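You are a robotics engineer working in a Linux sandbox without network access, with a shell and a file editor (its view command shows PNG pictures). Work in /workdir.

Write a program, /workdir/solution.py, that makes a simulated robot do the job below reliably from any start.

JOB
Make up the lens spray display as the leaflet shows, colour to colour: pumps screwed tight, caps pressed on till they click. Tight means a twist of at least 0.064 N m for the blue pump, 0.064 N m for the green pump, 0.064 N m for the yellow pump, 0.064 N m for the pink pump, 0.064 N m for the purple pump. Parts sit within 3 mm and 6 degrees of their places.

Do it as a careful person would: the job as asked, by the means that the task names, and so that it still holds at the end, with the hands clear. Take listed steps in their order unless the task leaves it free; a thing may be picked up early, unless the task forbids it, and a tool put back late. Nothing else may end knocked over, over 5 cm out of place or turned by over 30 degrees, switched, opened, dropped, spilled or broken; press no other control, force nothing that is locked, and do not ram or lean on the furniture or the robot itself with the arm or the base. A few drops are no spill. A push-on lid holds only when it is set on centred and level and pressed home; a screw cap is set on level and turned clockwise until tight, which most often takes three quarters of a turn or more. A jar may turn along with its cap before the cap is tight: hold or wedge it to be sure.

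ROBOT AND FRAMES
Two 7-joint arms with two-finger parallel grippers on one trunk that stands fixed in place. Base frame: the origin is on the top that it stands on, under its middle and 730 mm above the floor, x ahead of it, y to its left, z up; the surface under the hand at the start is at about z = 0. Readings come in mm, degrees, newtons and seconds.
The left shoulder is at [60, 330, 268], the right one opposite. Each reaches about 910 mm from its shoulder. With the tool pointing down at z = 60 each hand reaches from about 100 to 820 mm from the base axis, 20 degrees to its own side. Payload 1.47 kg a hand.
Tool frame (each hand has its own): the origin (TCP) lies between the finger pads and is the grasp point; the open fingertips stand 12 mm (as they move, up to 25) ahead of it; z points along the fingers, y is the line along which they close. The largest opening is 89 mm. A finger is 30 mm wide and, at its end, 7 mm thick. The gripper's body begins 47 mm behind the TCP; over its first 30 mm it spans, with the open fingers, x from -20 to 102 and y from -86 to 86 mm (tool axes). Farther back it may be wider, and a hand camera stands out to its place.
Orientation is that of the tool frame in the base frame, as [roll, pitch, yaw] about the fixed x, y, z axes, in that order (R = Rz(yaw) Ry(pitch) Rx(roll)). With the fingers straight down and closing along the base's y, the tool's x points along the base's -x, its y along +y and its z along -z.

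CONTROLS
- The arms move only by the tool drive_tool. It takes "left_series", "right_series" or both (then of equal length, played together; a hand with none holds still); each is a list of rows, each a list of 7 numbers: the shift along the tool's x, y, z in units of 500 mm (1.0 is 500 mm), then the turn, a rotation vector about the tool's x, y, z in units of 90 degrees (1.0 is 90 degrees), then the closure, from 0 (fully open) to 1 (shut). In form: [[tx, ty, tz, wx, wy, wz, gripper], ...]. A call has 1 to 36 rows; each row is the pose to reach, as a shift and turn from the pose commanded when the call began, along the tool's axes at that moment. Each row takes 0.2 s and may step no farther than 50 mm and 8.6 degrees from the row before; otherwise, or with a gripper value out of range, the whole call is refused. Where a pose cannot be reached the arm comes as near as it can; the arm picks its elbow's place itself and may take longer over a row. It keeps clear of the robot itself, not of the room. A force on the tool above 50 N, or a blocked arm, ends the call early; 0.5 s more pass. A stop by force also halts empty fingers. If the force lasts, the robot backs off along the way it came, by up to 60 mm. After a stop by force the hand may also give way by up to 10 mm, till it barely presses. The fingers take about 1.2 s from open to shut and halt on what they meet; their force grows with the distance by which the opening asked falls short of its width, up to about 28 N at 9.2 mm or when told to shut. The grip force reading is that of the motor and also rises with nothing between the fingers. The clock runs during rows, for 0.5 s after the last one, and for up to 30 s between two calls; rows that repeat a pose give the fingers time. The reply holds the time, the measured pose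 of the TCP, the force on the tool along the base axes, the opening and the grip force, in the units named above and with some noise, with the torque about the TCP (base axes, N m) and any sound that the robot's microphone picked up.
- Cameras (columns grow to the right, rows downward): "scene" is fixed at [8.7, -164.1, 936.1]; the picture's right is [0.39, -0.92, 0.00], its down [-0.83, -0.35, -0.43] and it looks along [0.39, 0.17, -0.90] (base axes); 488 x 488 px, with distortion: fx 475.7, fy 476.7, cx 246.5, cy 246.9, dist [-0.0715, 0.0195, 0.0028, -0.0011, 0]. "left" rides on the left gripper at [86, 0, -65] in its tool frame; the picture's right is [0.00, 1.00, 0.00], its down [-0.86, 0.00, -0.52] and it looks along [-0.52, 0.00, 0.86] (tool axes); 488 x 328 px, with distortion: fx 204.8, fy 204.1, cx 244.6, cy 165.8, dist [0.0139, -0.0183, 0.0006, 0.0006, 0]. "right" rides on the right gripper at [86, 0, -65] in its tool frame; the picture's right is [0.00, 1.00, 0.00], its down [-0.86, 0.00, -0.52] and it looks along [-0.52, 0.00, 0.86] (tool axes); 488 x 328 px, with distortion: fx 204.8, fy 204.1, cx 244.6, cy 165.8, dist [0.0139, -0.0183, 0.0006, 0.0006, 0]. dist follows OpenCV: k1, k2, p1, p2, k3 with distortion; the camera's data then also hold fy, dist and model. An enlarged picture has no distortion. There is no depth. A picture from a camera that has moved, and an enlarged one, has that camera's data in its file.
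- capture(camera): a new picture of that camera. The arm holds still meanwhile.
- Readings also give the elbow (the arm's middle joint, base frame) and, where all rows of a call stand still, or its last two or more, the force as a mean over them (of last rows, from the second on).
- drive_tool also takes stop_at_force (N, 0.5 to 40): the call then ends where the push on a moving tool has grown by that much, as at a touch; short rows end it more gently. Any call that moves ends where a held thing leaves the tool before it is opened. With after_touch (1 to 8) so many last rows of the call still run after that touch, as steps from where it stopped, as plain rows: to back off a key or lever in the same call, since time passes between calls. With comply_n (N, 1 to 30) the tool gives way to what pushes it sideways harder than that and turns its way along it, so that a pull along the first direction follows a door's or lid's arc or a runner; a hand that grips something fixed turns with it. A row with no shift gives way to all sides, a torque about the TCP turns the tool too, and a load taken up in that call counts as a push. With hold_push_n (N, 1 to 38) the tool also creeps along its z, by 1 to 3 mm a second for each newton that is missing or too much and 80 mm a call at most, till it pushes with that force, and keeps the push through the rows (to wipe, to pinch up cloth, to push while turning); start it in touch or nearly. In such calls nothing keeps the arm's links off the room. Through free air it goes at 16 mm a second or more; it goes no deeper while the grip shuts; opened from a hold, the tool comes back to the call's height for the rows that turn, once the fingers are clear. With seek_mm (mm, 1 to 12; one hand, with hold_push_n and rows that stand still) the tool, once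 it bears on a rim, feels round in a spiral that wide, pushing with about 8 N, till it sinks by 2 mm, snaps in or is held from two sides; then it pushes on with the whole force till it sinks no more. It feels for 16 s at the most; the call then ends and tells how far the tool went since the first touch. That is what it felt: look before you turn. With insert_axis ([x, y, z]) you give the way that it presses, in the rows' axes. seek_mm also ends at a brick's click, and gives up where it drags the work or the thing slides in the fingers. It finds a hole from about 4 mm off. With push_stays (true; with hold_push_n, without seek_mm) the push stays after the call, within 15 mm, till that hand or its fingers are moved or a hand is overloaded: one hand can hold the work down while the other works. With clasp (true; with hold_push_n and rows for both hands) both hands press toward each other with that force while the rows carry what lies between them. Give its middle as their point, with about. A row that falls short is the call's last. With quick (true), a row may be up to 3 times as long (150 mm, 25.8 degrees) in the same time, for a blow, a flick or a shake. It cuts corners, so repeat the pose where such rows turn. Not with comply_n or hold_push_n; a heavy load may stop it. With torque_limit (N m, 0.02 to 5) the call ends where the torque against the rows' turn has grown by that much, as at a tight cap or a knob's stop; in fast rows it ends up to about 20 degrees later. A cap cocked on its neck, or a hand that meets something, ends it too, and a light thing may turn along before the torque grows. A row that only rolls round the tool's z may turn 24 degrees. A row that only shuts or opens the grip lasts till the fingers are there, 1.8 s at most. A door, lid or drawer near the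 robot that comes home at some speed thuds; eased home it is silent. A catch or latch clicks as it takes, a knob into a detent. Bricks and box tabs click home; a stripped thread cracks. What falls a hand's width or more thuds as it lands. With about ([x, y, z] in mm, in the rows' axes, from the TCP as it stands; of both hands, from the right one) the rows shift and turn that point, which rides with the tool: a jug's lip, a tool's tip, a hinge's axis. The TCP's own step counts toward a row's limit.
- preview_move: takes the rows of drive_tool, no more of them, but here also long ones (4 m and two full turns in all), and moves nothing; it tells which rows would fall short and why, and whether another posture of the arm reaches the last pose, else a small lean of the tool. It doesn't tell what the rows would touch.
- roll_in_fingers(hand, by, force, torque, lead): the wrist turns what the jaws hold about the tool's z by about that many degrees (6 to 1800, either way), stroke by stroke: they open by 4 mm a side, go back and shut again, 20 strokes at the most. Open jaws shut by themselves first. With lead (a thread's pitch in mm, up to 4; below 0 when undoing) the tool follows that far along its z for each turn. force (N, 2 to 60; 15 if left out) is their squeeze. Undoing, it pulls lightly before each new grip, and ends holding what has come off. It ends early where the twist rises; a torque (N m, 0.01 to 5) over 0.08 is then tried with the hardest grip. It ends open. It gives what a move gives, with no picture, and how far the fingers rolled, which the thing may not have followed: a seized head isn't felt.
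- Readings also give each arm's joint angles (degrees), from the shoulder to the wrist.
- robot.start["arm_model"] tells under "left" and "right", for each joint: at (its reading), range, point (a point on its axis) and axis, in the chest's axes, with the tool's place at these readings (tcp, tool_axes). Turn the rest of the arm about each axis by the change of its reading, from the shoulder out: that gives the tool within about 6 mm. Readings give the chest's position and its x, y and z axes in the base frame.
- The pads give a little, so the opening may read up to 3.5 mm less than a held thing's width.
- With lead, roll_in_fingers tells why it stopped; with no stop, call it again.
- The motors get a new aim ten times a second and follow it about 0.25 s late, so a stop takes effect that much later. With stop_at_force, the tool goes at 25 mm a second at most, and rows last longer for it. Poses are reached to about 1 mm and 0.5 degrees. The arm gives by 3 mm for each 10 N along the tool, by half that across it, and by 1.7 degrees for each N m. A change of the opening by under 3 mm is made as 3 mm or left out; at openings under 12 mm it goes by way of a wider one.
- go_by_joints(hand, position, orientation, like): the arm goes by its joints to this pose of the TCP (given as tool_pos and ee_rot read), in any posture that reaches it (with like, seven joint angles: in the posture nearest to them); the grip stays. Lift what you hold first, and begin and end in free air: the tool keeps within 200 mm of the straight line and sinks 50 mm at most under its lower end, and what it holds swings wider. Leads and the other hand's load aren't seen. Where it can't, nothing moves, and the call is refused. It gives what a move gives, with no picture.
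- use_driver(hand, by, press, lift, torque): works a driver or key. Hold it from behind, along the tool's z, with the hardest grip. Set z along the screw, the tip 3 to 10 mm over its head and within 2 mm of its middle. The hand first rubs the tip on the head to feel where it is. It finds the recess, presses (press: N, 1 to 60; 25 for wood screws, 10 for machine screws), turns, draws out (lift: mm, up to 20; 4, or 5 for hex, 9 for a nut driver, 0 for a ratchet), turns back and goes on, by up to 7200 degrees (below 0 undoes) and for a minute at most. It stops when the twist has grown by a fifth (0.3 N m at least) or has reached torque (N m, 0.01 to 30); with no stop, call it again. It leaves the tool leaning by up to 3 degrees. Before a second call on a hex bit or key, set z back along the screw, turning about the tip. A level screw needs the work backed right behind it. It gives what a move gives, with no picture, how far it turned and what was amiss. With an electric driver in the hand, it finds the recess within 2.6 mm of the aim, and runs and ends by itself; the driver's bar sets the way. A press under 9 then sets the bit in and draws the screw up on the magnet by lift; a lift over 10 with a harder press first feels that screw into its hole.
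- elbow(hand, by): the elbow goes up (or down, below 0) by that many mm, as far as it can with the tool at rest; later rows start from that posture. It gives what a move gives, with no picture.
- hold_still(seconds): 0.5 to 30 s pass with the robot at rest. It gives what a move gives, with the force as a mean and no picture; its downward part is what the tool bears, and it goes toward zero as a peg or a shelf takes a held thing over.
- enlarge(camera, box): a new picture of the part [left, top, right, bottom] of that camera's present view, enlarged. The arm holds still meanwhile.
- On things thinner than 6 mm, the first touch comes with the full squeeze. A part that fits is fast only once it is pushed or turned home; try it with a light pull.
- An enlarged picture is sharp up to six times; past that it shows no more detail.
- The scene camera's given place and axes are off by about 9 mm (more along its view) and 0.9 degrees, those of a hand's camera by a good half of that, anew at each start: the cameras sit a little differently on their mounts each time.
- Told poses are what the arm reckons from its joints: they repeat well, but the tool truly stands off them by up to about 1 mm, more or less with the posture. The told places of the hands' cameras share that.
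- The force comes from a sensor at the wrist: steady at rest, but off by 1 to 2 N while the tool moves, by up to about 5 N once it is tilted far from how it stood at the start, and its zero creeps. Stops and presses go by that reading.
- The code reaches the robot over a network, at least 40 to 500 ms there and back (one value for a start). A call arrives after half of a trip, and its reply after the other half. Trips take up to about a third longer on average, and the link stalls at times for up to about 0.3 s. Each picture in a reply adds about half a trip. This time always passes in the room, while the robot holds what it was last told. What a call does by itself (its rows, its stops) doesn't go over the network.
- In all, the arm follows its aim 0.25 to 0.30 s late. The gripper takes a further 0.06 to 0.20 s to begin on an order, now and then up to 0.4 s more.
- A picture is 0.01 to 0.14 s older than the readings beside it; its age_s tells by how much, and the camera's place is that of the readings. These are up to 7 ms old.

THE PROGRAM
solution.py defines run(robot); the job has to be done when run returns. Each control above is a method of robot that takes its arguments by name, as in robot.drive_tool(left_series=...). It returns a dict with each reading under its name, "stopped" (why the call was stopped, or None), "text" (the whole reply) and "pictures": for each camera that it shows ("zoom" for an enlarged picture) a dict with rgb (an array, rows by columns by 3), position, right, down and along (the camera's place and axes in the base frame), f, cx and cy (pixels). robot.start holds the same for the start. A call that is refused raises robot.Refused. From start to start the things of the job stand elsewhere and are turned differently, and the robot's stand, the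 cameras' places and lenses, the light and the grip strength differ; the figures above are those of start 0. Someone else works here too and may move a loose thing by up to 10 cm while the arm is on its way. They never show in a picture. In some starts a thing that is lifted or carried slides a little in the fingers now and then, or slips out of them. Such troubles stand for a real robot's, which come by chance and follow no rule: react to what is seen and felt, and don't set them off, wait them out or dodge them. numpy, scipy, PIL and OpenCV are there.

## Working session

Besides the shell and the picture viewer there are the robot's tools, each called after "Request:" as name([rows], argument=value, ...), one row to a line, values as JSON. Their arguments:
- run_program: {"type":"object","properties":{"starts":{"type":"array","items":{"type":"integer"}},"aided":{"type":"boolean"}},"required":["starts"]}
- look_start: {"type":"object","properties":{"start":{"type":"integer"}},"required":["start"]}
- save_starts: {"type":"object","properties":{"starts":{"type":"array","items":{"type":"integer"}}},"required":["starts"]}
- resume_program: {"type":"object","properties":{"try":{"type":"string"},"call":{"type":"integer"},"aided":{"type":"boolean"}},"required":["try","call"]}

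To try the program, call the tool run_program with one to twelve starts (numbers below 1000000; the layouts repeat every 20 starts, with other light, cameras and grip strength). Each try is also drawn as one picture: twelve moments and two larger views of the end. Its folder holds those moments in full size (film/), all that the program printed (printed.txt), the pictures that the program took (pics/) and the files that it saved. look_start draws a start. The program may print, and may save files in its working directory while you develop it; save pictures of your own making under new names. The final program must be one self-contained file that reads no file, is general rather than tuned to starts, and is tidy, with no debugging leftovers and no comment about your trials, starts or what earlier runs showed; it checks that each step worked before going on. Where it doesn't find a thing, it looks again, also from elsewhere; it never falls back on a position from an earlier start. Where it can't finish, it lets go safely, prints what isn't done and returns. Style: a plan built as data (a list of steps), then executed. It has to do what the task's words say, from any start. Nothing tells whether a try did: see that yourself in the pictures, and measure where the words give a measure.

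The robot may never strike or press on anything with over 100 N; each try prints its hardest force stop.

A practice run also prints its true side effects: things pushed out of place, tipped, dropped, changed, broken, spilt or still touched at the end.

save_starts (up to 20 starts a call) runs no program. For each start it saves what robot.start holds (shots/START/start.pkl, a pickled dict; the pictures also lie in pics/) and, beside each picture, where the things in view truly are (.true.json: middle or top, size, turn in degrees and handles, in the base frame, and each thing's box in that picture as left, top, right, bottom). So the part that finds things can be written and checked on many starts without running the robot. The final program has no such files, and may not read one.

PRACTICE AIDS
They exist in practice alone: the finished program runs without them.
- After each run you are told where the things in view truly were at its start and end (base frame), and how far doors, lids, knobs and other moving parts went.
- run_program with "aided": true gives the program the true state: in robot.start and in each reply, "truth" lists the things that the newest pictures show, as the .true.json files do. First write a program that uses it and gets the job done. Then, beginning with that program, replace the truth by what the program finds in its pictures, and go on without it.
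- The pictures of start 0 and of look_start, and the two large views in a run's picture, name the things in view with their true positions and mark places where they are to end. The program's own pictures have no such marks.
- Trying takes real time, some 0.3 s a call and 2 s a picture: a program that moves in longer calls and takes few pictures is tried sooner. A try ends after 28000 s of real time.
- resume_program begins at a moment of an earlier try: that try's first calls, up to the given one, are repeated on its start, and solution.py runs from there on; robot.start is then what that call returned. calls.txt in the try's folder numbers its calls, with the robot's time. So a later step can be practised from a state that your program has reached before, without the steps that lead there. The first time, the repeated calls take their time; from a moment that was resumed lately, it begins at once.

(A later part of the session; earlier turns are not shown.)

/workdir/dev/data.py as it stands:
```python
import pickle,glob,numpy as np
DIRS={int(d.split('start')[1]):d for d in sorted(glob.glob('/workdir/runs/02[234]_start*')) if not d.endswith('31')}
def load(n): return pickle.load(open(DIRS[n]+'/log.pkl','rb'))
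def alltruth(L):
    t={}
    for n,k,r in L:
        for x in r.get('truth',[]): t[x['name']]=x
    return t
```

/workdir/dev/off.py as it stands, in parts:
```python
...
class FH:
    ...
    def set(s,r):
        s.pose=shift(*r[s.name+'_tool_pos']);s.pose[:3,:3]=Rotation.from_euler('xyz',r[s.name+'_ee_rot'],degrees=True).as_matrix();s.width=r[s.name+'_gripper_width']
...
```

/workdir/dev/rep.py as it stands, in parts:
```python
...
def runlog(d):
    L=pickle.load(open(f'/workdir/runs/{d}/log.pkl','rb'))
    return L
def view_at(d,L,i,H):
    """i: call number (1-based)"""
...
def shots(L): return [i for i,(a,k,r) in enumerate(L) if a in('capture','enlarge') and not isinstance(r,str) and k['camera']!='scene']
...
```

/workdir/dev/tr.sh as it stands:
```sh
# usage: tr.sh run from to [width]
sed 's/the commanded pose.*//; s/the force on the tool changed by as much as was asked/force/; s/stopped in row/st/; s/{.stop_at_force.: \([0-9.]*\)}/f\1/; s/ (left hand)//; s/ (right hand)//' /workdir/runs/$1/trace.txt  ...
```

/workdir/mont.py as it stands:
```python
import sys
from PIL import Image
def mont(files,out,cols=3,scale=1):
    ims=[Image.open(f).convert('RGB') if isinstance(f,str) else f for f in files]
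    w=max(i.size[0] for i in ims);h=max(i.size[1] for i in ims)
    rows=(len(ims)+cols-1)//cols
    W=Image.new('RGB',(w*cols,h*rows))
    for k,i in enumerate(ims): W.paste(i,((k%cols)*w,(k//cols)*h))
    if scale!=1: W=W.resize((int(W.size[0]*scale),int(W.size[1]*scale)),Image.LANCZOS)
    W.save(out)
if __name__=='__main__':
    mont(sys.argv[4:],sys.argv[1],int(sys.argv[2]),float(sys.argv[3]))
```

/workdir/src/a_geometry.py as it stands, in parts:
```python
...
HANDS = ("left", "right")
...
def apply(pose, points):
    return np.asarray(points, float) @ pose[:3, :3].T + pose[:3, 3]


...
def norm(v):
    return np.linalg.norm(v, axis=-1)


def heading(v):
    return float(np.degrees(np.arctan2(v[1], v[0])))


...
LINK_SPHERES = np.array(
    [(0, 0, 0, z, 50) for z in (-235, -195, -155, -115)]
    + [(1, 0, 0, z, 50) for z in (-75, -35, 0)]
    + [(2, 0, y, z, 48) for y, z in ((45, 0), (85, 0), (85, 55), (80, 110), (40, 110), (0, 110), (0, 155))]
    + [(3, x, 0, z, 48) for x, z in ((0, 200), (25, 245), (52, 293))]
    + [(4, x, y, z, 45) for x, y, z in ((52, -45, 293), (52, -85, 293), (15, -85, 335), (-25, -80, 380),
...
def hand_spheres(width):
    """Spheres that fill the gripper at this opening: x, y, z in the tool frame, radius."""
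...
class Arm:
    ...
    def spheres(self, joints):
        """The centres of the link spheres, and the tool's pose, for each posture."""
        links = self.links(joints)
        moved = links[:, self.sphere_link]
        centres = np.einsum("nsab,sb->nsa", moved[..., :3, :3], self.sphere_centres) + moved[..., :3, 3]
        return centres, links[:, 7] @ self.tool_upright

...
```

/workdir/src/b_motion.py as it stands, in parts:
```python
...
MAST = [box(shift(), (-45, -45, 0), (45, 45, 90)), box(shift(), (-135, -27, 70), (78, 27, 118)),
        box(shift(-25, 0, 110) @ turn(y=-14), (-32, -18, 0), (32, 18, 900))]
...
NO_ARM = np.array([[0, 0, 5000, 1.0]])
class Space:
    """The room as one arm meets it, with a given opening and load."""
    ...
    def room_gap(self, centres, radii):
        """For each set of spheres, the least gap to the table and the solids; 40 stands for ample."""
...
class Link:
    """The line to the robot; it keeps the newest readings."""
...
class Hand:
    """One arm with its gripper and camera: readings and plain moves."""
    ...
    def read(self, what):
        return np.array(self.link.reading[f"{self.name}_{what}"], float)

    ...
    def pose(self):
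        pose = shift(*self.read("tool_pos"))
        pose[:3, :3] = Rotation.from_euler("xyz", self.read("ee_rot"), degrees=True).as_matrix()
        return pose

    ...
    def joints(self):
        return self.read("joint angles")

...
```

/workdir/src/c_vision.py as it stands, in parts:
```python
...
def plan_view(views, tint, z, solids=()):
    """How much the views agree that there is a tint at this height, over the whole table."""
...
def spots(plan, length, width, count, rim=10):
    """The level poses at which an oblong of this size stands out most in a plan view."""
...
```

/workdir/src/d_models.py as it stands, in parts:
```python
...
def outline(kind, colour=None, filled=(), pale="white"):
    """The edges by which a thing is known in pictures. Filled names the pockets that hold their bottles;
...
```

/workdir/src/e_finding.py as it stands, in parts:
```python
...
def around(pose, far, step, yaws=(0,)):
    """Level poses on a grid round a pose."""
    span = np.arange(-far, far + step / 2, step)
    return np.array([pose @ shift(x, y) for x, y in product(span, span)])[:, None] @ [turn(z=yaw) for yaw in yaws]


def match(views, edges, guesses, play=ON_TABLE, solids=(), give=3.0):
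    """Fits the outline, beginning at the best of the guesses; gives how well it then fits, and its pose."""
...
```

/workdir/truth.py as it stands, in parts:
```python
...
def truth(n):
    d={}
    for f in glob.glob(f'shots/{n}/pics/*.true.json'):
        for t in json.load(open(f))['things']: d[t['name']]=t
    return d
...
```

View /tmp/a.png

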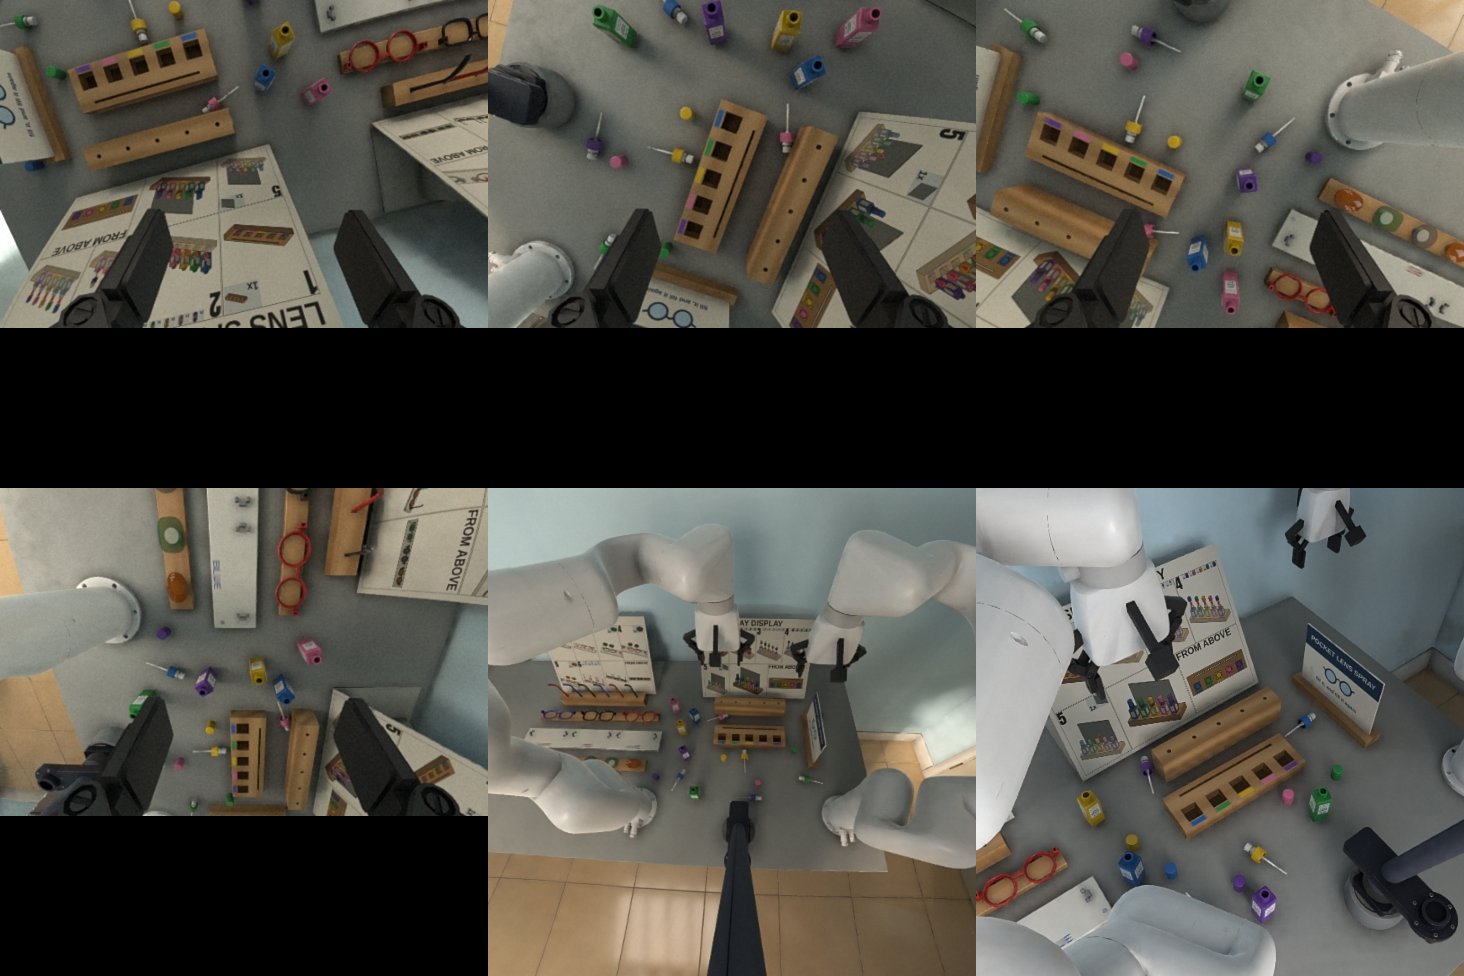

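```bash
cd /workdir; cat > /tmp/b1.py <<'E'
exec(open('/workdir/dev/rep.py').read())
for d in ('027_start42','027_start51','027_start40'):
    L=runlog(d);H={n:FH(n) for n in HANDS}
    V=[view_at(d,L,i,H) for i in shots(L)[:24]]
    print(d,{n:H[n].cast for n in H}, V[0].truth.get('counter block'))
    plan=plan_view(V,'wood',20)
    sp=spots(plan,260,80,4)
    print([ (s[:2,3],heading(s[:,0])) for s in sp])
    print([ (round(m[0],2),m[1][:2,3],round(heading(m[1][:,0]))) for m in (match(V,outline('block'),around(spot,10,5,(0,180)),give=4) for spot in sp)])
    cv2.imwrite(f'/tmp/plan_{d}.png',(plan*255).clip(0,255).astype(np.uint8))
E
python3 /tmp/b1.py; python3 mont.py /tmp/a.png 3 2 /tmp/plan_027_start{42,51,40}.png
```

```text
027_start42 {'left': array([1.01, 1.  , 0.9 ], dtype=float32), 'right': array([0.98, 1.  , 0.93], dtype=float32)} {'name': 'counter block', 'centre': [330.0, -30.0, 14.0], 'size': [260.0, 80.0, 28.0], 'yaw': -90.0, 'tilt': 0, 'foot_top_z': [0.0, 28.0]}
[(array([340., -40.]), 88.0), (array([340., -24.]), 92.0), (array([464., -48.]), 92.0), (array([464., -16.]), 92.0)]
[(np.float64(0.14), array([331.97, -40.56]), -91), (np.float64(0.22), array([335.16, -23.74]), -89), (0.0, array([474.34, -57.64]), 92), (0.0, array([474.34, -25.64]), 92)]
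027_start51 {'left': array([1.01, 1.  , 0.97], dtype=float32), 'right': array([1.08, 1.  , 0.93], dtype=float32)} {'name': 'counter block', 'centre': [300.0, 57.0, 14.0], 'size': [260.0, 80.0, 28.0], 'yaw': -91.0, 'tilt': 0, 'foot_top_z': [0.0, 28.0]}
[(array([300.,  56.]), 88.0), (array([408.,  16.]), 92.0), (array([440., 556.]), 88.0), (array([348.,  40.]), 56.0)]
[(np.float64(0.25), array([303.38,  57.33]), -92), (0.0, array([418.34,   6.36]), 92), (np.float64(0.12), array([453.94, 566.74]), 88), (np.float64(0.04), array([355.09,  34.09]), -125)]
027_start40 {'left': array([0.96, 1.  , 0.99], dtype=float32), 'right': array([0.96, 1.  , 1.  ], dtype=float32)} {'name': 'counter block', 'centre': [361.0, -54.0, 14.0], 'size': [260.0, 80.0, 28.0], 'yaw': -88.0, 'tilt': 0, 'foot_top_z': [0.0, 28.0]}
[(array([364., -56.]), 92.0), (array([532., -76.]), 88.0), (array([528., -92.]), 88.0), (array([536., 464.]), 92.0)]
[(np.float64(0.58), array([358.75, -53.93]), -88), (np.float64(0.09), array([540.63, -80.83]), -93), (np.float64(0.08), array([540.4 , -88.17]), -93), (np.float64(0.07), array([547.26, 462.55]), 95)]
```

View /tmp/a.png

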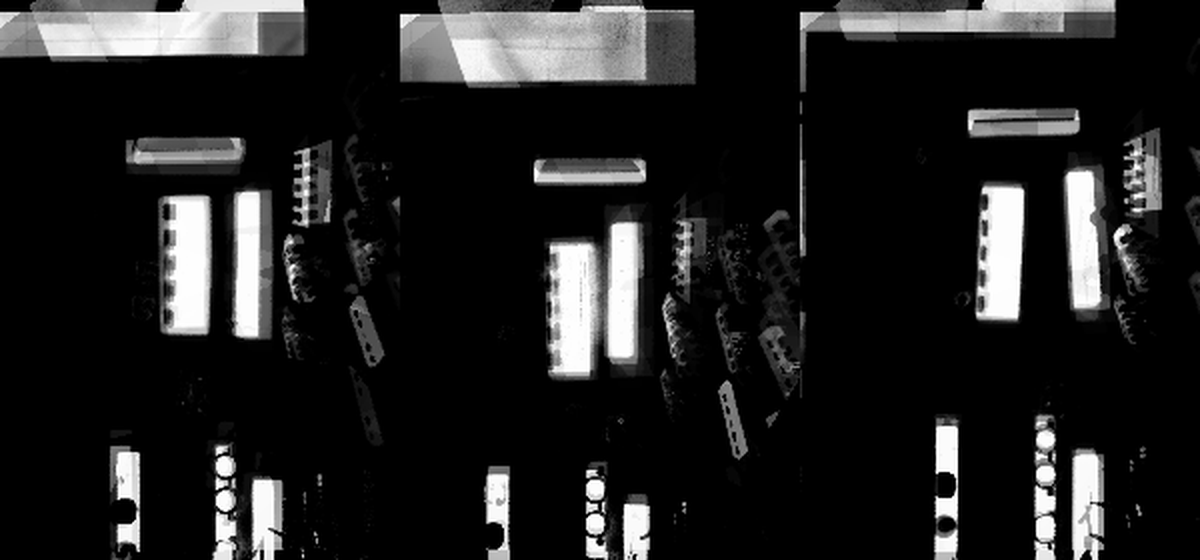

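```bash
cd /workdir; bash dev/tr.sh 027_start41 126 178 200 | grep -v 'go_by'; echo; bash dev/tr.sh 027_start43 92 130 200 | grep -v go_by | head -30
```

```text
 127  284.0   refind block 0.79 2 [ 0.3 -0.1  0.  -0.  -0.  -0.1]  err [-0.8  0.5 -0.5] tilt 0/0
 127  284.0   sight [ 0.4 -0.1  0.5 -0.1 -0.1 -0. ]
 127  284.0   offset pink bottle 0.78 0.85 [358.0, -25.0, 47.0] 0
 127  284.0 STEP seat bottle (purple bottle) 1
 127  284.0 TAKE purple bottle right lean 10 10 at [127.8 251.6   0. ]
 133  296.9   refind purple bottle 0.87 2 [ 1.   0.7 -0.   0.   0.   1.4]  err [-0.2  1.4 -0.5] tilt 0/0
 134  300.3     r drive f5 [128.6 249.6 129.6] w 52.00 F [ 0.  -0.7  0.8] M [0.09, -0.02, 0.01] ['right hand out of reach, approached as far as the arm can: row 3 (row 3: the arm would meet the other 
 136  304.0 !! seat bottle (purple bottle) : the fingers did not shut on the purple bottle as they should
 136  304.0 recover
 137  305.2     r drive {} [128.9 250.  158.9] w 51.60 F [ 0.1 -0.8  0.8] M [0.1, 0.01, 0.02] ['right hand out of reach, approached as far as the arm can: row 2 (row 2: the arm would meet the other ar
 137  305.2 STEP seat bottle (purple bottle) 2
 137  305.2 TAKE purple bottle right lean 10 10 at [128.8 252.4   0. ]
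 141  311.3     r drive {} [134.1 245.9 174.8] w 51.60 F [ 0.1 -0.9  0.5] M [0.14, 0.01, 0.0] ['right hand out of reach, approached as far as the arm can: row 10 (row 10: the arm would meet the other 
 143  311.3   refind purple bottle 0.90 2 [-1.  -0.9 -0.  -0.   0.   0.5]  err [-1.1  0.4 -0.5] tilt 0/0
 144  313.2     r drive f5 [133.4 246.6 175.2] w 51.60 F [ 0.1 -0.8  0.7] M [0.13, 0.0, 0.0] ['right hand out of reach, approached as far as the arm can: row 1 (row 1: the arm would meet the other arm
 146  316.7 !! seat bottle (purple bottle) : the fingers did not shut on the purple bottle as they should
 146  316.7 recover
 146  316.7 STEP seat bottle (purple bottle) 3
 146  316.7 TAKE purple bottle left lean 40 40 at [127.9 251.4   0. ]
 151  322.4   refind purple bottle 0.51 2 [ 1.5  0.2 -0.   0.  -0.   0.1]  err [ 0.4  0.8 -0.5] tilt 0/0
 152  327.4     l drive f5 [130.4 244.3  97.5] w 52.00 F [ 0.3 -0.1  0.1] M [0.01, 0.04, 0.03] ["left hand out of reach, approached as far as the arm can: row 5 (row 5: the arm would meet the robot's 
 154  330.7 !! seat bottle (purple bottle) : the fingers did not shut on the purple bottle as they should
 154  330.7 recover
 155  332.3 STEP seat bottle (purple bottle) 4
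 155  332.3 TAKE purple bottle left lean 40 40 at [129.4 251.8   0. ]
 159  340.4   refind purple bottle 0.50 2 [-0.  -0.  -0.   0.  -0.  -1.1]  err [ 0.3  0.7 -0.5] tilt 0/0
 160  344.5     l drive f5 [136.7 253.2 112.2] w 51.60 F [-0.2  0.  -0.2] M [0.01, 0.0, 0.01] ["left hand out of reach, approached as far as the arm can: row 4 (row 4: the arm would meet the robot's b
 162  348.1 !! seat bottle (purple bottle) : the fingers did not shut on the purple bottle as they should
 162  348.1 recover
 163  351.0 STEP seat bottle (purple bottle) 5
 163  351.0 TAKE purple bottle left lean 30 30 at [129.3 251.7   0. ]
 167  355.4   refind purple bottle 0.87 2 [-0.6  1.  -0.   0.   0.   0.2]  err [-0.4  1.7 -0.5] tilt 0/0
 168  359.9     l drive f5 [129.3 246.5 104.1] w 52.00 F [0.1 0.  0. ] M [0.01, 0.02, 0.02] ["left hand out of reach, approached as far as the arm can: row 4 (row 4: the arm would meet the robot's bod
 170  363.6 !! seat bottle (purple bottle) : the fingers did not shut on the purple bottle as they should
 170  363.6 recover
 171  365.2 STEP seat bottle (purple bottle) 6
 171  365.2 TAKE purple bottle left lean 40 40 at [128.6 252.7  -0. ]
 174  370.0     l drive {} [123.8 257.6 180. ] w 52.00 F [0.1 0.1 0. ] M [0.0, 0.02, 0.02] ["left hand out of reach, approached as far as the arm can: row 11 (row 11: the arm would meet the robot's bo
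 176  370.0   refind purple bottle 0.32 2 [ 0.  0. -0. -0. -0.  0.] LOST err [-34.4  -3.3  24.5] tilt 0/90
 176  370.0 !! seat bottle (purple bottle) : the purple bottle is not where it was
 176  370.0 recover
 176  370.0 search ['purple bottle']

  93  173.1   refind block 0.78 2 [ 0.6 -0.9  0.  -0.  -0.   0. ]  err [-0.2 -1.2 -0.2] tilt 0/0
  93  173.1   sight [ 0.4 -0.2  0.4 -0.3 -0.3  0. ]
  93  173.1   offset yellow bottle 0.76 0.81 [317.0, 20.0, 47.0] 0
  93  173.1 STEP seat bottle (pink bottle) 1
  93  173.1 TAKE pink bottle left lean 30 30 at [146.6 268.5  -0. ]
  97  178.2   refind pink bottle 0.90 2 [ 0.  -0.2 -0.  -0.   0.   1.2]  err [-0.4 -1.7 -0.5] tilt 0/0
  98  181.9     l drive f5 [153.6 269.  108.5] w 52.00 F [ 1.5 -0.1 -0.7] M [0.02, 0.24, -0.02] ["left hand out of reach, approached as far as the arm can: row 4 (row 4: the arm would meet the robot's
 100  185.1 !! seat bottle (pink bottle) : the fingers did not shut on the pink bottle as they should
 100  185.1 recover
 101  186.5 STEP seat bottle (purple bottle) 1
 101  186.5 TAKE purple bottle left lean 10 10 at [217.6 224.2  -0. ]
 105  188.9   refind purple bottle 0.89 2 [-0.2 -0.  -0.  -0.   0.  -1.8]  err [-0.6 -0.8 -0.5] tilt 0/0
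 105  188.9   watch pink pump 0.65 2 [  3.2  -2.1   2.3  -4.9 -14.6  -0.6]  err [-0.  -2.2 -0.6] tilt 90/90
 106  194.7     l drive f5 [220.1 223.2  67.3] w 51.60 F [ 0.9  0.  -0.4] M [0.01, 0.13, 0.0] []
 107  196.1   gripped 28.10 [ 1.   0.   0.5 -0.  -0.  -0. ]
 110  202.0   refind block 0.78 1 [-0.   0.8  0.  -0.   0.  -0.2]  err [ 0.5 -1.2 -0.2] tilt 0/0
 110  202.0   sight [-0.  -0.3  0.1 -0.3  0.1  0.1]
 111  206.5     l drive f4 [314.3 -81.1 104.8] w 28.10 F [-0.2 -0.5  0.1] M [0.08, -0.04, 0.02] []
 113  206.5   in hand purple bottle same err [ 0.9 -1.2 -0. ] tilt 0/0
 113  206.5   refind block 0.87 2 [ 0.1 -0.3 -0.  -0.   0.   0.1]  err [ 0.3 -1.2 -0.2] tilt 0/0
 113  206.5   sight [-0.1 -0.3 -0.  -0.4  0.1  0.1]
 114  209.4     l drive f3 [314.9 -81.6  93.8] w 28.10 F [ 0.3 -0.1  0.9] M [0.06, 0.03, 0.01] ["st 7: force; 
 115  213.2     l drive {'hold_push_n': 5, 'seek_mm': 3} [314.3 -81.6  75.2] w 28.10 F [ 0.7 -0.7  1.1] M [0.05, 0.03, 0.02] ['the left tool went since the first touch: [-0.4, 0.2, -18.5]', 'st 3: it 
 116  214.3     l drive f3 [314.3 -81.5  75.2] w 28.10 F [ 0.4 -0.2  1.2] M [0.05, 0.05, 0.02] ["st 2: force; 
 120  217.1   refind block 0.87 2 [-0.  -0.3 -0.  -0.   0.  -0.1]  err [ 0.  -1.2 -0.2] tilt 0/0
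 120  217.1   sight [-0.2  0.  -0.3 -0.2  0.1  0.1]
 120  217.1   offset purple bottle 0.88 1.86 [316.0, -80.0, 47.0] 0
 120  217.1 STEP seat bottle (pink bottle) 2
 120  217.1 TAKE pink bottle right lean 10 10 at [146.5 268.8  -0. ]
 126  230.9   refind pink bottle 0.91 2 [0.3 1.6 0.  0.  0.  0.9]  err [-0.3  0.4 -0.5] tilt 0/0
```

```bash
cd /workdir; cat > /tmp/o1.py <<'E'
import pickle,glob,re,collections,numpy as np
np.set_printoptions(precision=0,suppress=True,linewidth=200)
for d in sorted(glob.glob('runs/02[2-7]_start*')):
    try: L=pickle.load(open(d+'/log.pkl','rb'))
    except Exception as e: continue
    n=0
    for i,(a,k,r) in enumerate(L):
        if isinstance(r,str):
            if 'list of 1 to 36' not in r and n<6: print(d[5:],i,a,'REF',r[:160]);n+=1
            continue
        if 'text' in r and 'out of reach' in r['text'] and n<6:
            h='left' if ('left_series' in k or k.get('hand')=='left') else 'right'
            l=[x for x in r['text'].split('\n') if 'out of reach' in x][0]
            m=re.findall(r'row \d+: ([^;)]*)',l)
            print(d[5:],i,a[:5],h[0],np.array(r[h+'_tool_pos']),np.array(r[h+'_joint angles']),np.array(r[h+'_elbow']),set(m));n+=1
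E
python3 /tmp/o1.py; python3 - <<'E'
import pickle
L=pickle.load(open('/workdir/runs/027_start41/log.pkl','rb'))
print([x for x in L[152][2]['text'].split('\n') if 'reach' in x]);print([x for x in L[134][2]['text'].split('\n') if 'reach' in x]);print(L[152][2].keys(), L[152][2]['stopped'])
print(L[0][2]['arm_model']['left']['point'])
E
```

```text
026_start20 268 go_by_joints REF go_by_joints was refused: it found no way there; nothing moved
026_start20 278 go_by_joints REF go_by_joints was refused: it found no way there; nothing moved
026_start22 170 go_by_joints REF go_by_joints was refused: it found no way there; nothing moved
026_start22 256 go_by_joints REF go_by_joints was refused: it found no way there; nothing moved
026_start22 261 go_by_joints REF go_by_joints was refused: it found no way there; nothing moved
026_start30 176 go_by_joints REF go_by_joints was refused: it found no way there; nothing moved
026_start30 450 go_by_joints REF go_by_joints was refused: it found no way there; nothing moved
027_start41 129 go_by_joints REF go_by_joints was refused: it found no way there; nothing moved
027_start41 133 drive r [129. 250. 130.] [ 71.  22.  13. 109.  -3.  40. 167.] [ 100. -179.  521.] {'the arm would meet the other arm'}
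027_start41 136 drive r [129. 250. 159.] [ 71.  19.  13. 107.  -2.  44. 167.] [  97. -189.  528.] {'the arm would meet the other arm'}
027_start41 139 go_by_joints REF go_by_joints was refused: it found no way there; nothing moved
027_start41 140 drive r [134. 246. 175.] [ 51.  31.  37.  90. -10.  68.  84.] [ 155. -165.  496.] {'the arm would meet the other arm'}
027_start41 143 drive r [133. 247. 175.] [ 51.  32.  37.  90. -10.  68.  84.] [ 155. -164.  496.] {'the arm would meet the other arm'}
027_start43 97 drive l [154. 269. 108.] [ 66. -66. -59. 170. -30.  88.  56.] [ -5. 583. 411.] {"the arm would meet the robot's body"}
027_start43 122 go_by_joints REF go_by_joints was refused: it found no way there; nothing moved
027_start43 126 drive r [148. 268. 114.] [ 73.  27.   9. 104.  -3.  40. 169.] [ 105. -157.  506.] {"the arm would meet the robot's body"}
027_start43 129 drive r [147. 268. 156.] [ 73.  23.  10. 102.  -2.  46. 169.] [ 100. -172.  517.] {'the arm would meet the other arm'}
027_start43 131 go_by_joints REF go_by_joints was refused: it found no way there; nothing moved
027_start43 132 drive r [148. 268. 155.] [ 73.  23.  10. 102.  -2.  46. 168.] [ 100. -171.  517.] {'the arm would meet the other arm'}
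027_start44 106 go_by_joints REF go_by_joints was refused: it found no way there; nothing moved
027_start44 172 go_by_joints REF go_by_joints was refused: it found no way there; nothing moved
027_start45 194 go_by_joints REF go_by_joints was refused: it found no way there; nothing moved
027_start45 299 go_by_joints REF go_by_joints was refused: it found no way there; nothing moved
027_start46 176 go_by_joints REF go_by_joints was refused: it found no way there; nothing moved
027_start46 373 go_by_joints REF go_by_joints was refused: it found no way there; nothing moved
027_start46 391 go_by_joints REF go_by_joints was refused: it found no way there; nothing moved
027_start46 456 go_by_joints REF go_by_joints was refused: it found no way there; nothing moved
027_start47 135 go_by_joints REF go_by_joints was refused: it found no way there; nothing moved
027_start47 177 go_by_joints REF go_by_joints was refused: it found no way there; nothing moved
027_start47 394 go_by_joints REF go_by_joints was refused: it found no way there; nothing moved
027_start48 245 go_by_joints REF go_by_joints was refused: it found no way there; nothing moved
027_start49 176 go_by_joints REF go_by_joints was refused: it found no way there; nothing moved
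027_start49 520 drive l [160. 109.  85.] [ 34. -28.  73. 164. -23.  51. 143.] [-72. 358. 533.] {"the arm would meet the robot's body"}
[]
[]
dict_keys(['stopped', 'text', 't', 'left_tool_pos', 'left_ee_rot', 'left_contact_force', 'left_mean force', 'left_moment', 'left_gripper_width', 'left_gripper_force', 'left_joint angles', 'left_elbow', 'right_tool_pos', 'right_ee_rot', 'right_contact_force', 'right_mean force', 'right_moment', 'right_gripper_width', 'right_gripper_force', 'right_joint angles', 'right_elbow', "left joints allow a turn about the tool's z of", 'chest position', 'chest axes', 'truth', 'pictures']) None
[[60.0, 330.0, 0.0], [60.0, 330.0, 0.0], [17.9, 365.7, 287.8], [63.8, 342.1, 297.4], [373.4, 178.8, 270.2], [373.4, 178.8, 270.2], [440.2, 142.7, 173.1]]
```

```bash
cd /workdir; ls runs/027_start41/film | head -20; cat dev/dry.py | head -120
```

```text
00_0s.png
01_111s.png
02_331s.png
03_674s.png
04_1175s.png
05_1881s.png
06_2634s.png
07_4063s.png
08_4750s.png
09_5571s.png
10_6885s.png
11_7822s.png
"""planner dry run on the surveyed layouts: kinematic fake robot, no pictures"""
exec(open("/workdir/dev/off.py").read());import warnings;warnings.simplefilter("ignore")
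from fake import Fake
import copy
WORLD=pickle.load(open('/workdir/dev/world.pkl','rb'))
V='-v' in sys.argv
def dry(n,world=None):
    th,cl=world or WORLD[n];st=copy.deepcopy({k:v for k,v in load(n)[0][2].items() if k!='pictures'});F=Fake(globals(),st);state={'turn':0,'w':0};notes=[]
    d0=F.drive_tool
    def drive(**k):
        h='left' if 'left_series' in k else 'right';F.r['stopped']=None;F.r['text']='heard: snap'
        if 'torque_limit' in k:
            state['turn']+=k[h+'_series'][-1][5]*90
        if 'hold_push_n' in k and 'torque_limit' in k and state['turn']>750: F.r['stopped']='torque';k[h+'_series']=k[h+'_series'][:1]
        d0(**k)
        F.r[h+'_gripper_width']=max(F.r[h+'_gripper_width'],state['w']);r=dict(F.r);F.r['stopped']=None;return r
    F.drive_tool=drive
    B=Bench(F);g=globals()
    def survey_(b,*_):
        for hand in b.hands:
            if hand.pose[2,3]<310: hand.rise(320-hand.pose[2,3])
            hand.mount=shift(86,0,-65);hand.mount[:3,:3]=np.transpose([[0,1,0],[-.855,0,-.519],[-.519,0,.855]])
        b.park(b.hands[1]);list(b.tour())
        b.fixtures=MAST+[(*s[:2],False) for s in cl]
        for k,c,p in th:
            if k=='leaflet': b.fixtures=b.fixtures+Thing(k).solids(p)
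            else:
                t=b.parts.get((k,c)) or getattr(b,k);t.pose,t.lost=p,False
        b.surveyed=True
    Bench.look=lambda *a:[];Bench.enlarge=lambda *a:0;Bench.refind=lambda *a:1;Bench.watch=lambda *a:0
    g['look_at_load']=lambda *a:[];g['sight_block']=lambda b,h,v:b.block.pose;g['offset_from']=lambda *a:(1,0)
    def wrapf(name,pre=None,post=None):
        f=g.setdefault('_o_'+name,g[name])
        def w(*a,**k):
            pre and pre(*a);r=f(*a,**k);post and post(r,*a);return r
        w.__name__=name;g[name]=w
    def lam(T): return round(float(np.degrees(np.arccos(np.clip(-T[2,2],-1,1)))))
    def pre_take(b,way,t,*o):
        state['w']=GRIPS[t.kind].width;P=t.pose@way.grasp;Q=way.goal@way.grasp
        gap=lambda T:round(float(b.space(way.hand,state['w']+6,t).hand_gap([T])[0]),1)
        if V or gap(P)<4 or gap(Q)<4 or lam(Q)>65 or (t.kind!='pump' and lam(P)>30): notes.append(f'{t}:{way.hand.name[0]} {lam(P)}/{lam(Q)} g{gap(P)}/{gap(Q)}')
    wrapf('take',pre_take)
    wrapf('lay_aside',None,lambda r,b,p,*a:r and notes.append(f'ASIDE {p}'))
    wrapf('slide_holder',lambda b,goal:notes.append(f'SLIDE {(goal-b.holder.pose)[:2,3].round()}'))
    def post_stroke(r,b,p):
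        state['w']=23;state['turn']=0
        if r[2]<200 or V: notes.append(f'stroke {p} {r[2]}')
    wrapf('screwing_stroke',None,post_stroke)
    plan=make_plan(B);plan[0].action=survey_
    for s in plan:
        def mk(f,s):
            def a(*x):
                try: f(*x)
                except Trouble as e: notes.append(f'!{s}: {e}');raise
            a.__name__=f.__name__;return a
        s.action=mk(s.action,s)
    t0=time.time();execute(B,plan);un=[s for s in plan if s.subject not in B.done]
    print(n,f'cpu {time.time()-t0:.0f} sim {F.r["t"]:.0f}','UNDONE '+str([f'{s}: {s.trouble}' for s in un]) if un else 'ok','|','; '.join(notes)[:900],flush=True)
if __name__=='__main__':
    for n in [int(a) for a in sys.argv[1:] if a.isdigit()] or WORLD: dry(n)
```

```bash
cd /workdir; cat > /tmp/o2.py <<'E'
exec(open('/workdir/dev/off.py').read())
import re
class R0:
    class Refused(Exception):pass
for d in ('027_start41','027_start43','027_start49'):
    L=pickle.load(open(f'runs/{d}/log.pkl','rb'));r0=R0();r0.start=L[0][2];link=Link(r0);H={n:Hand(link,n) for n in HANDS}
    for i,(a,k,r) in enumerate(L):
        if isinstance(r,str) or 'out of reach' not in r.get('text',''): continue
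        h='left' if ('left_series' in k or k.get('hand')=='left') else 'right';o='right' if h=='left' else 'left'
        link.reading=r;hd=H[h];ot=H[o]
        l=[x for x in r['text'].split('\n') if 'out of reach' in x][0];m=set(re.findall(r'row \d+: ([^;)]*)',l))
        c,tool=hd.arm.spheres(hd.joints[None]);c=c[0];hs=hand_spheres(round(hd.width));hc=apply(tool[0],hs[:,:3])
        co,_=ot.arm.spheres(ot.joints[None]);co=co[0];lk=LINK_SPHERES[:,0];rad=LINK_SPHERES[:,4]
        def g(a,ar,b,br):
            D=norm(a[:,None]-b[None])-ar[:,None]-br[None];j=np.unravel_index(D.argmin(),D.shape);return round(D.min()),j
        out=[]
        for nm,bc in(('own',c),('oth',co)):
            s=lk<=2
            x,j=g(hc,hs[:,3],bc[s],rad[s]);out.append(f'hand-{nm} {x} {hs[j[0]].round()} {LINK_SPHERES[s][j[1]][:4]}')
            s2=lk>=5;x,j=g(c[s2],rad[s2],bc[s],rad[s]);out.append(f'wr-{nm} {x} {LINK_SPHERES[s2][j[0]][:4]} {LINK_SPHERES[s][j[1]][:4]}')
        out=[x for x in out if int(x.split()[1])<60]
        sp=Space(hd.arm,MAST,NO_ARM,50)
        print(d[-2:],i,h[0],list(m)[0][19:],hd.pose[:3,3].round(),out,'mast',sp.room_gap(c[None,lk>=2],rad[lk>=2]).round(),sp.room_gap(hc[None],hs[:,3]).round())
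E
python3 /tmp/o2.py | cut -c1-260
```

```text
41 133 r the other arm [129. 250. 130.] ['hand-oth 12 [-45.   7. -88.  17.] [  1.   0.   0. -35.]', 'wr-oth 30 [   7. -101.    0.  730.] [ 2.  0. 45.  0.]'] mast [40.] [40.]
41 136 r the other arm [129. 250. 159.] ['hand-oth 13 [-45.   7. -88.  17.] [1. 0. 0. 0.]', 'wr-oth 37 [   7. -101.    0.  730.] [ 2.  0. 45.  0.]'] mast [40.] [40.]
41 140 r the other arm [134. 246. 175.] ['hand-oth 15 [-45.  -7. -88.  17.] [ 2.  0. 45.  0.]', 'wr-oth 47 [   7. -101.    0.  730.] [1. 0. 0. 0.]'] mast [40.] [40.]
41 143 r the other arm [133. 247. 175.] ['hand-oth 14 [-45.  -7. -88.  17.] [ 2.  0. 45.  0.]', 'wr-oth 46 [   7. -101.    0.  730.] [1. 0. 0. 0.]'] mast [40.] [40.]
41 151 l the robot's body [130. 244.  98.] ['hand-own 23 [ 91.   0. -79.  24.] [  1.   0.   0. -35.]', 'wr-own 52 [  5. -25.   0. 470.] [  2.   0.  80. 110.]'] mast [40.] [40.]
41 159 l the robot's body [137. 253. 112.] ['hand-own 18 [14. 32. 22.  0.] [   0.    0.    0. -155.]'] mast [40.] [40.]
41 167 l the robot's body [129. 246. 104.] ['hand-own 25 [-14.  32.  22.   0.] [   0.    0.    0. -195.]'] mast [40.] [40.]
41 173 l the robot's body [124. 258. 180.] ['hand-own 15 [-14. -32.  22.   0.] [   0.    0.    0. -115.]'] mast [40.] [40.]
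43 97 l the robot's body [154. 269. 108.] ['hand-own 26 [-14. -32.  22.   0.] [   0.    0.    0. -155.]'] mast [40.] [40.]
43 126 r the robot's body [148. 268. 114.] ['hand-oth 20 [-45.   7. -88.  17.] [  1.   0.   0. -75.]', 'wr-oth 34 [   7. -101.    0.  730.] [1. 0. 0. 0.]'] mast [40.] [40.]
43 129 r the other arm [147. 268. 156.] ['hand-oth 20 [ -45.    7. -108.   17.] [1. 0. 0. 0.]', 'wr-oth 39 [   7. -101.    0.  730.] [1. 0. 0. 0.]'] mast [40.] [40.]
43 132 r the other arm [148. 268. 155.] ['hand-oth 20 [-45.   7. -88.  17.] [  1.   0.   0. -35.]', 'wr-oth 39 [   7. -101.    0.  730.] [1. 0. 0. 0.]'] mast [40.] [40.]
43 136 r the other arm [148. 269. 122.] ['hand-oth 16 [-45.  -7. -88.  17.] [  1.   0.   0. -35.]', 'wr-oth 38 [   7. -101.    0.  730.] [1. 0. 0. 0.]'] mast [40.] [40.]
43 147 l the robot's body [147. 262. 109.] ['hand-own 17 [ 91.   0. -79.  24.] [  1.   0.   0. -35.]'] mast [40.] [40.]
43 154 r the other arm [152. 263. 172.] ['hand-oth 16 [ 91.   0. -79.  24.] [1. 0. 0. 0.]', 'wr-oth 49 [   7. -101.    0.  730.] [1. 0. 0. 0.]'] mast [40.] [40.]
43 157 r the other arm [152. 263. 172.] ['hand-oth 16 [ 91.   0. -79.  24.] [1. 0. 0. 0.]', 'wr-oth 49 [   7. -101.    0.  730.] [1. 0. 0. 0.]'] mast [40.] [40.]
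43 165 l the robot's body [155. 270. 107.] ['hand-own 24 [ 91.   0. -79.  24.] [  1.   0.   0. -35.]'] mast [40.] [40.]
49 520 l the robot's body [160. 109.  85.] ['wr-own 16 [  5. -25.   0. 470.] [  2.   0.  80. 110.]'] mast [-7.] [22.]
```

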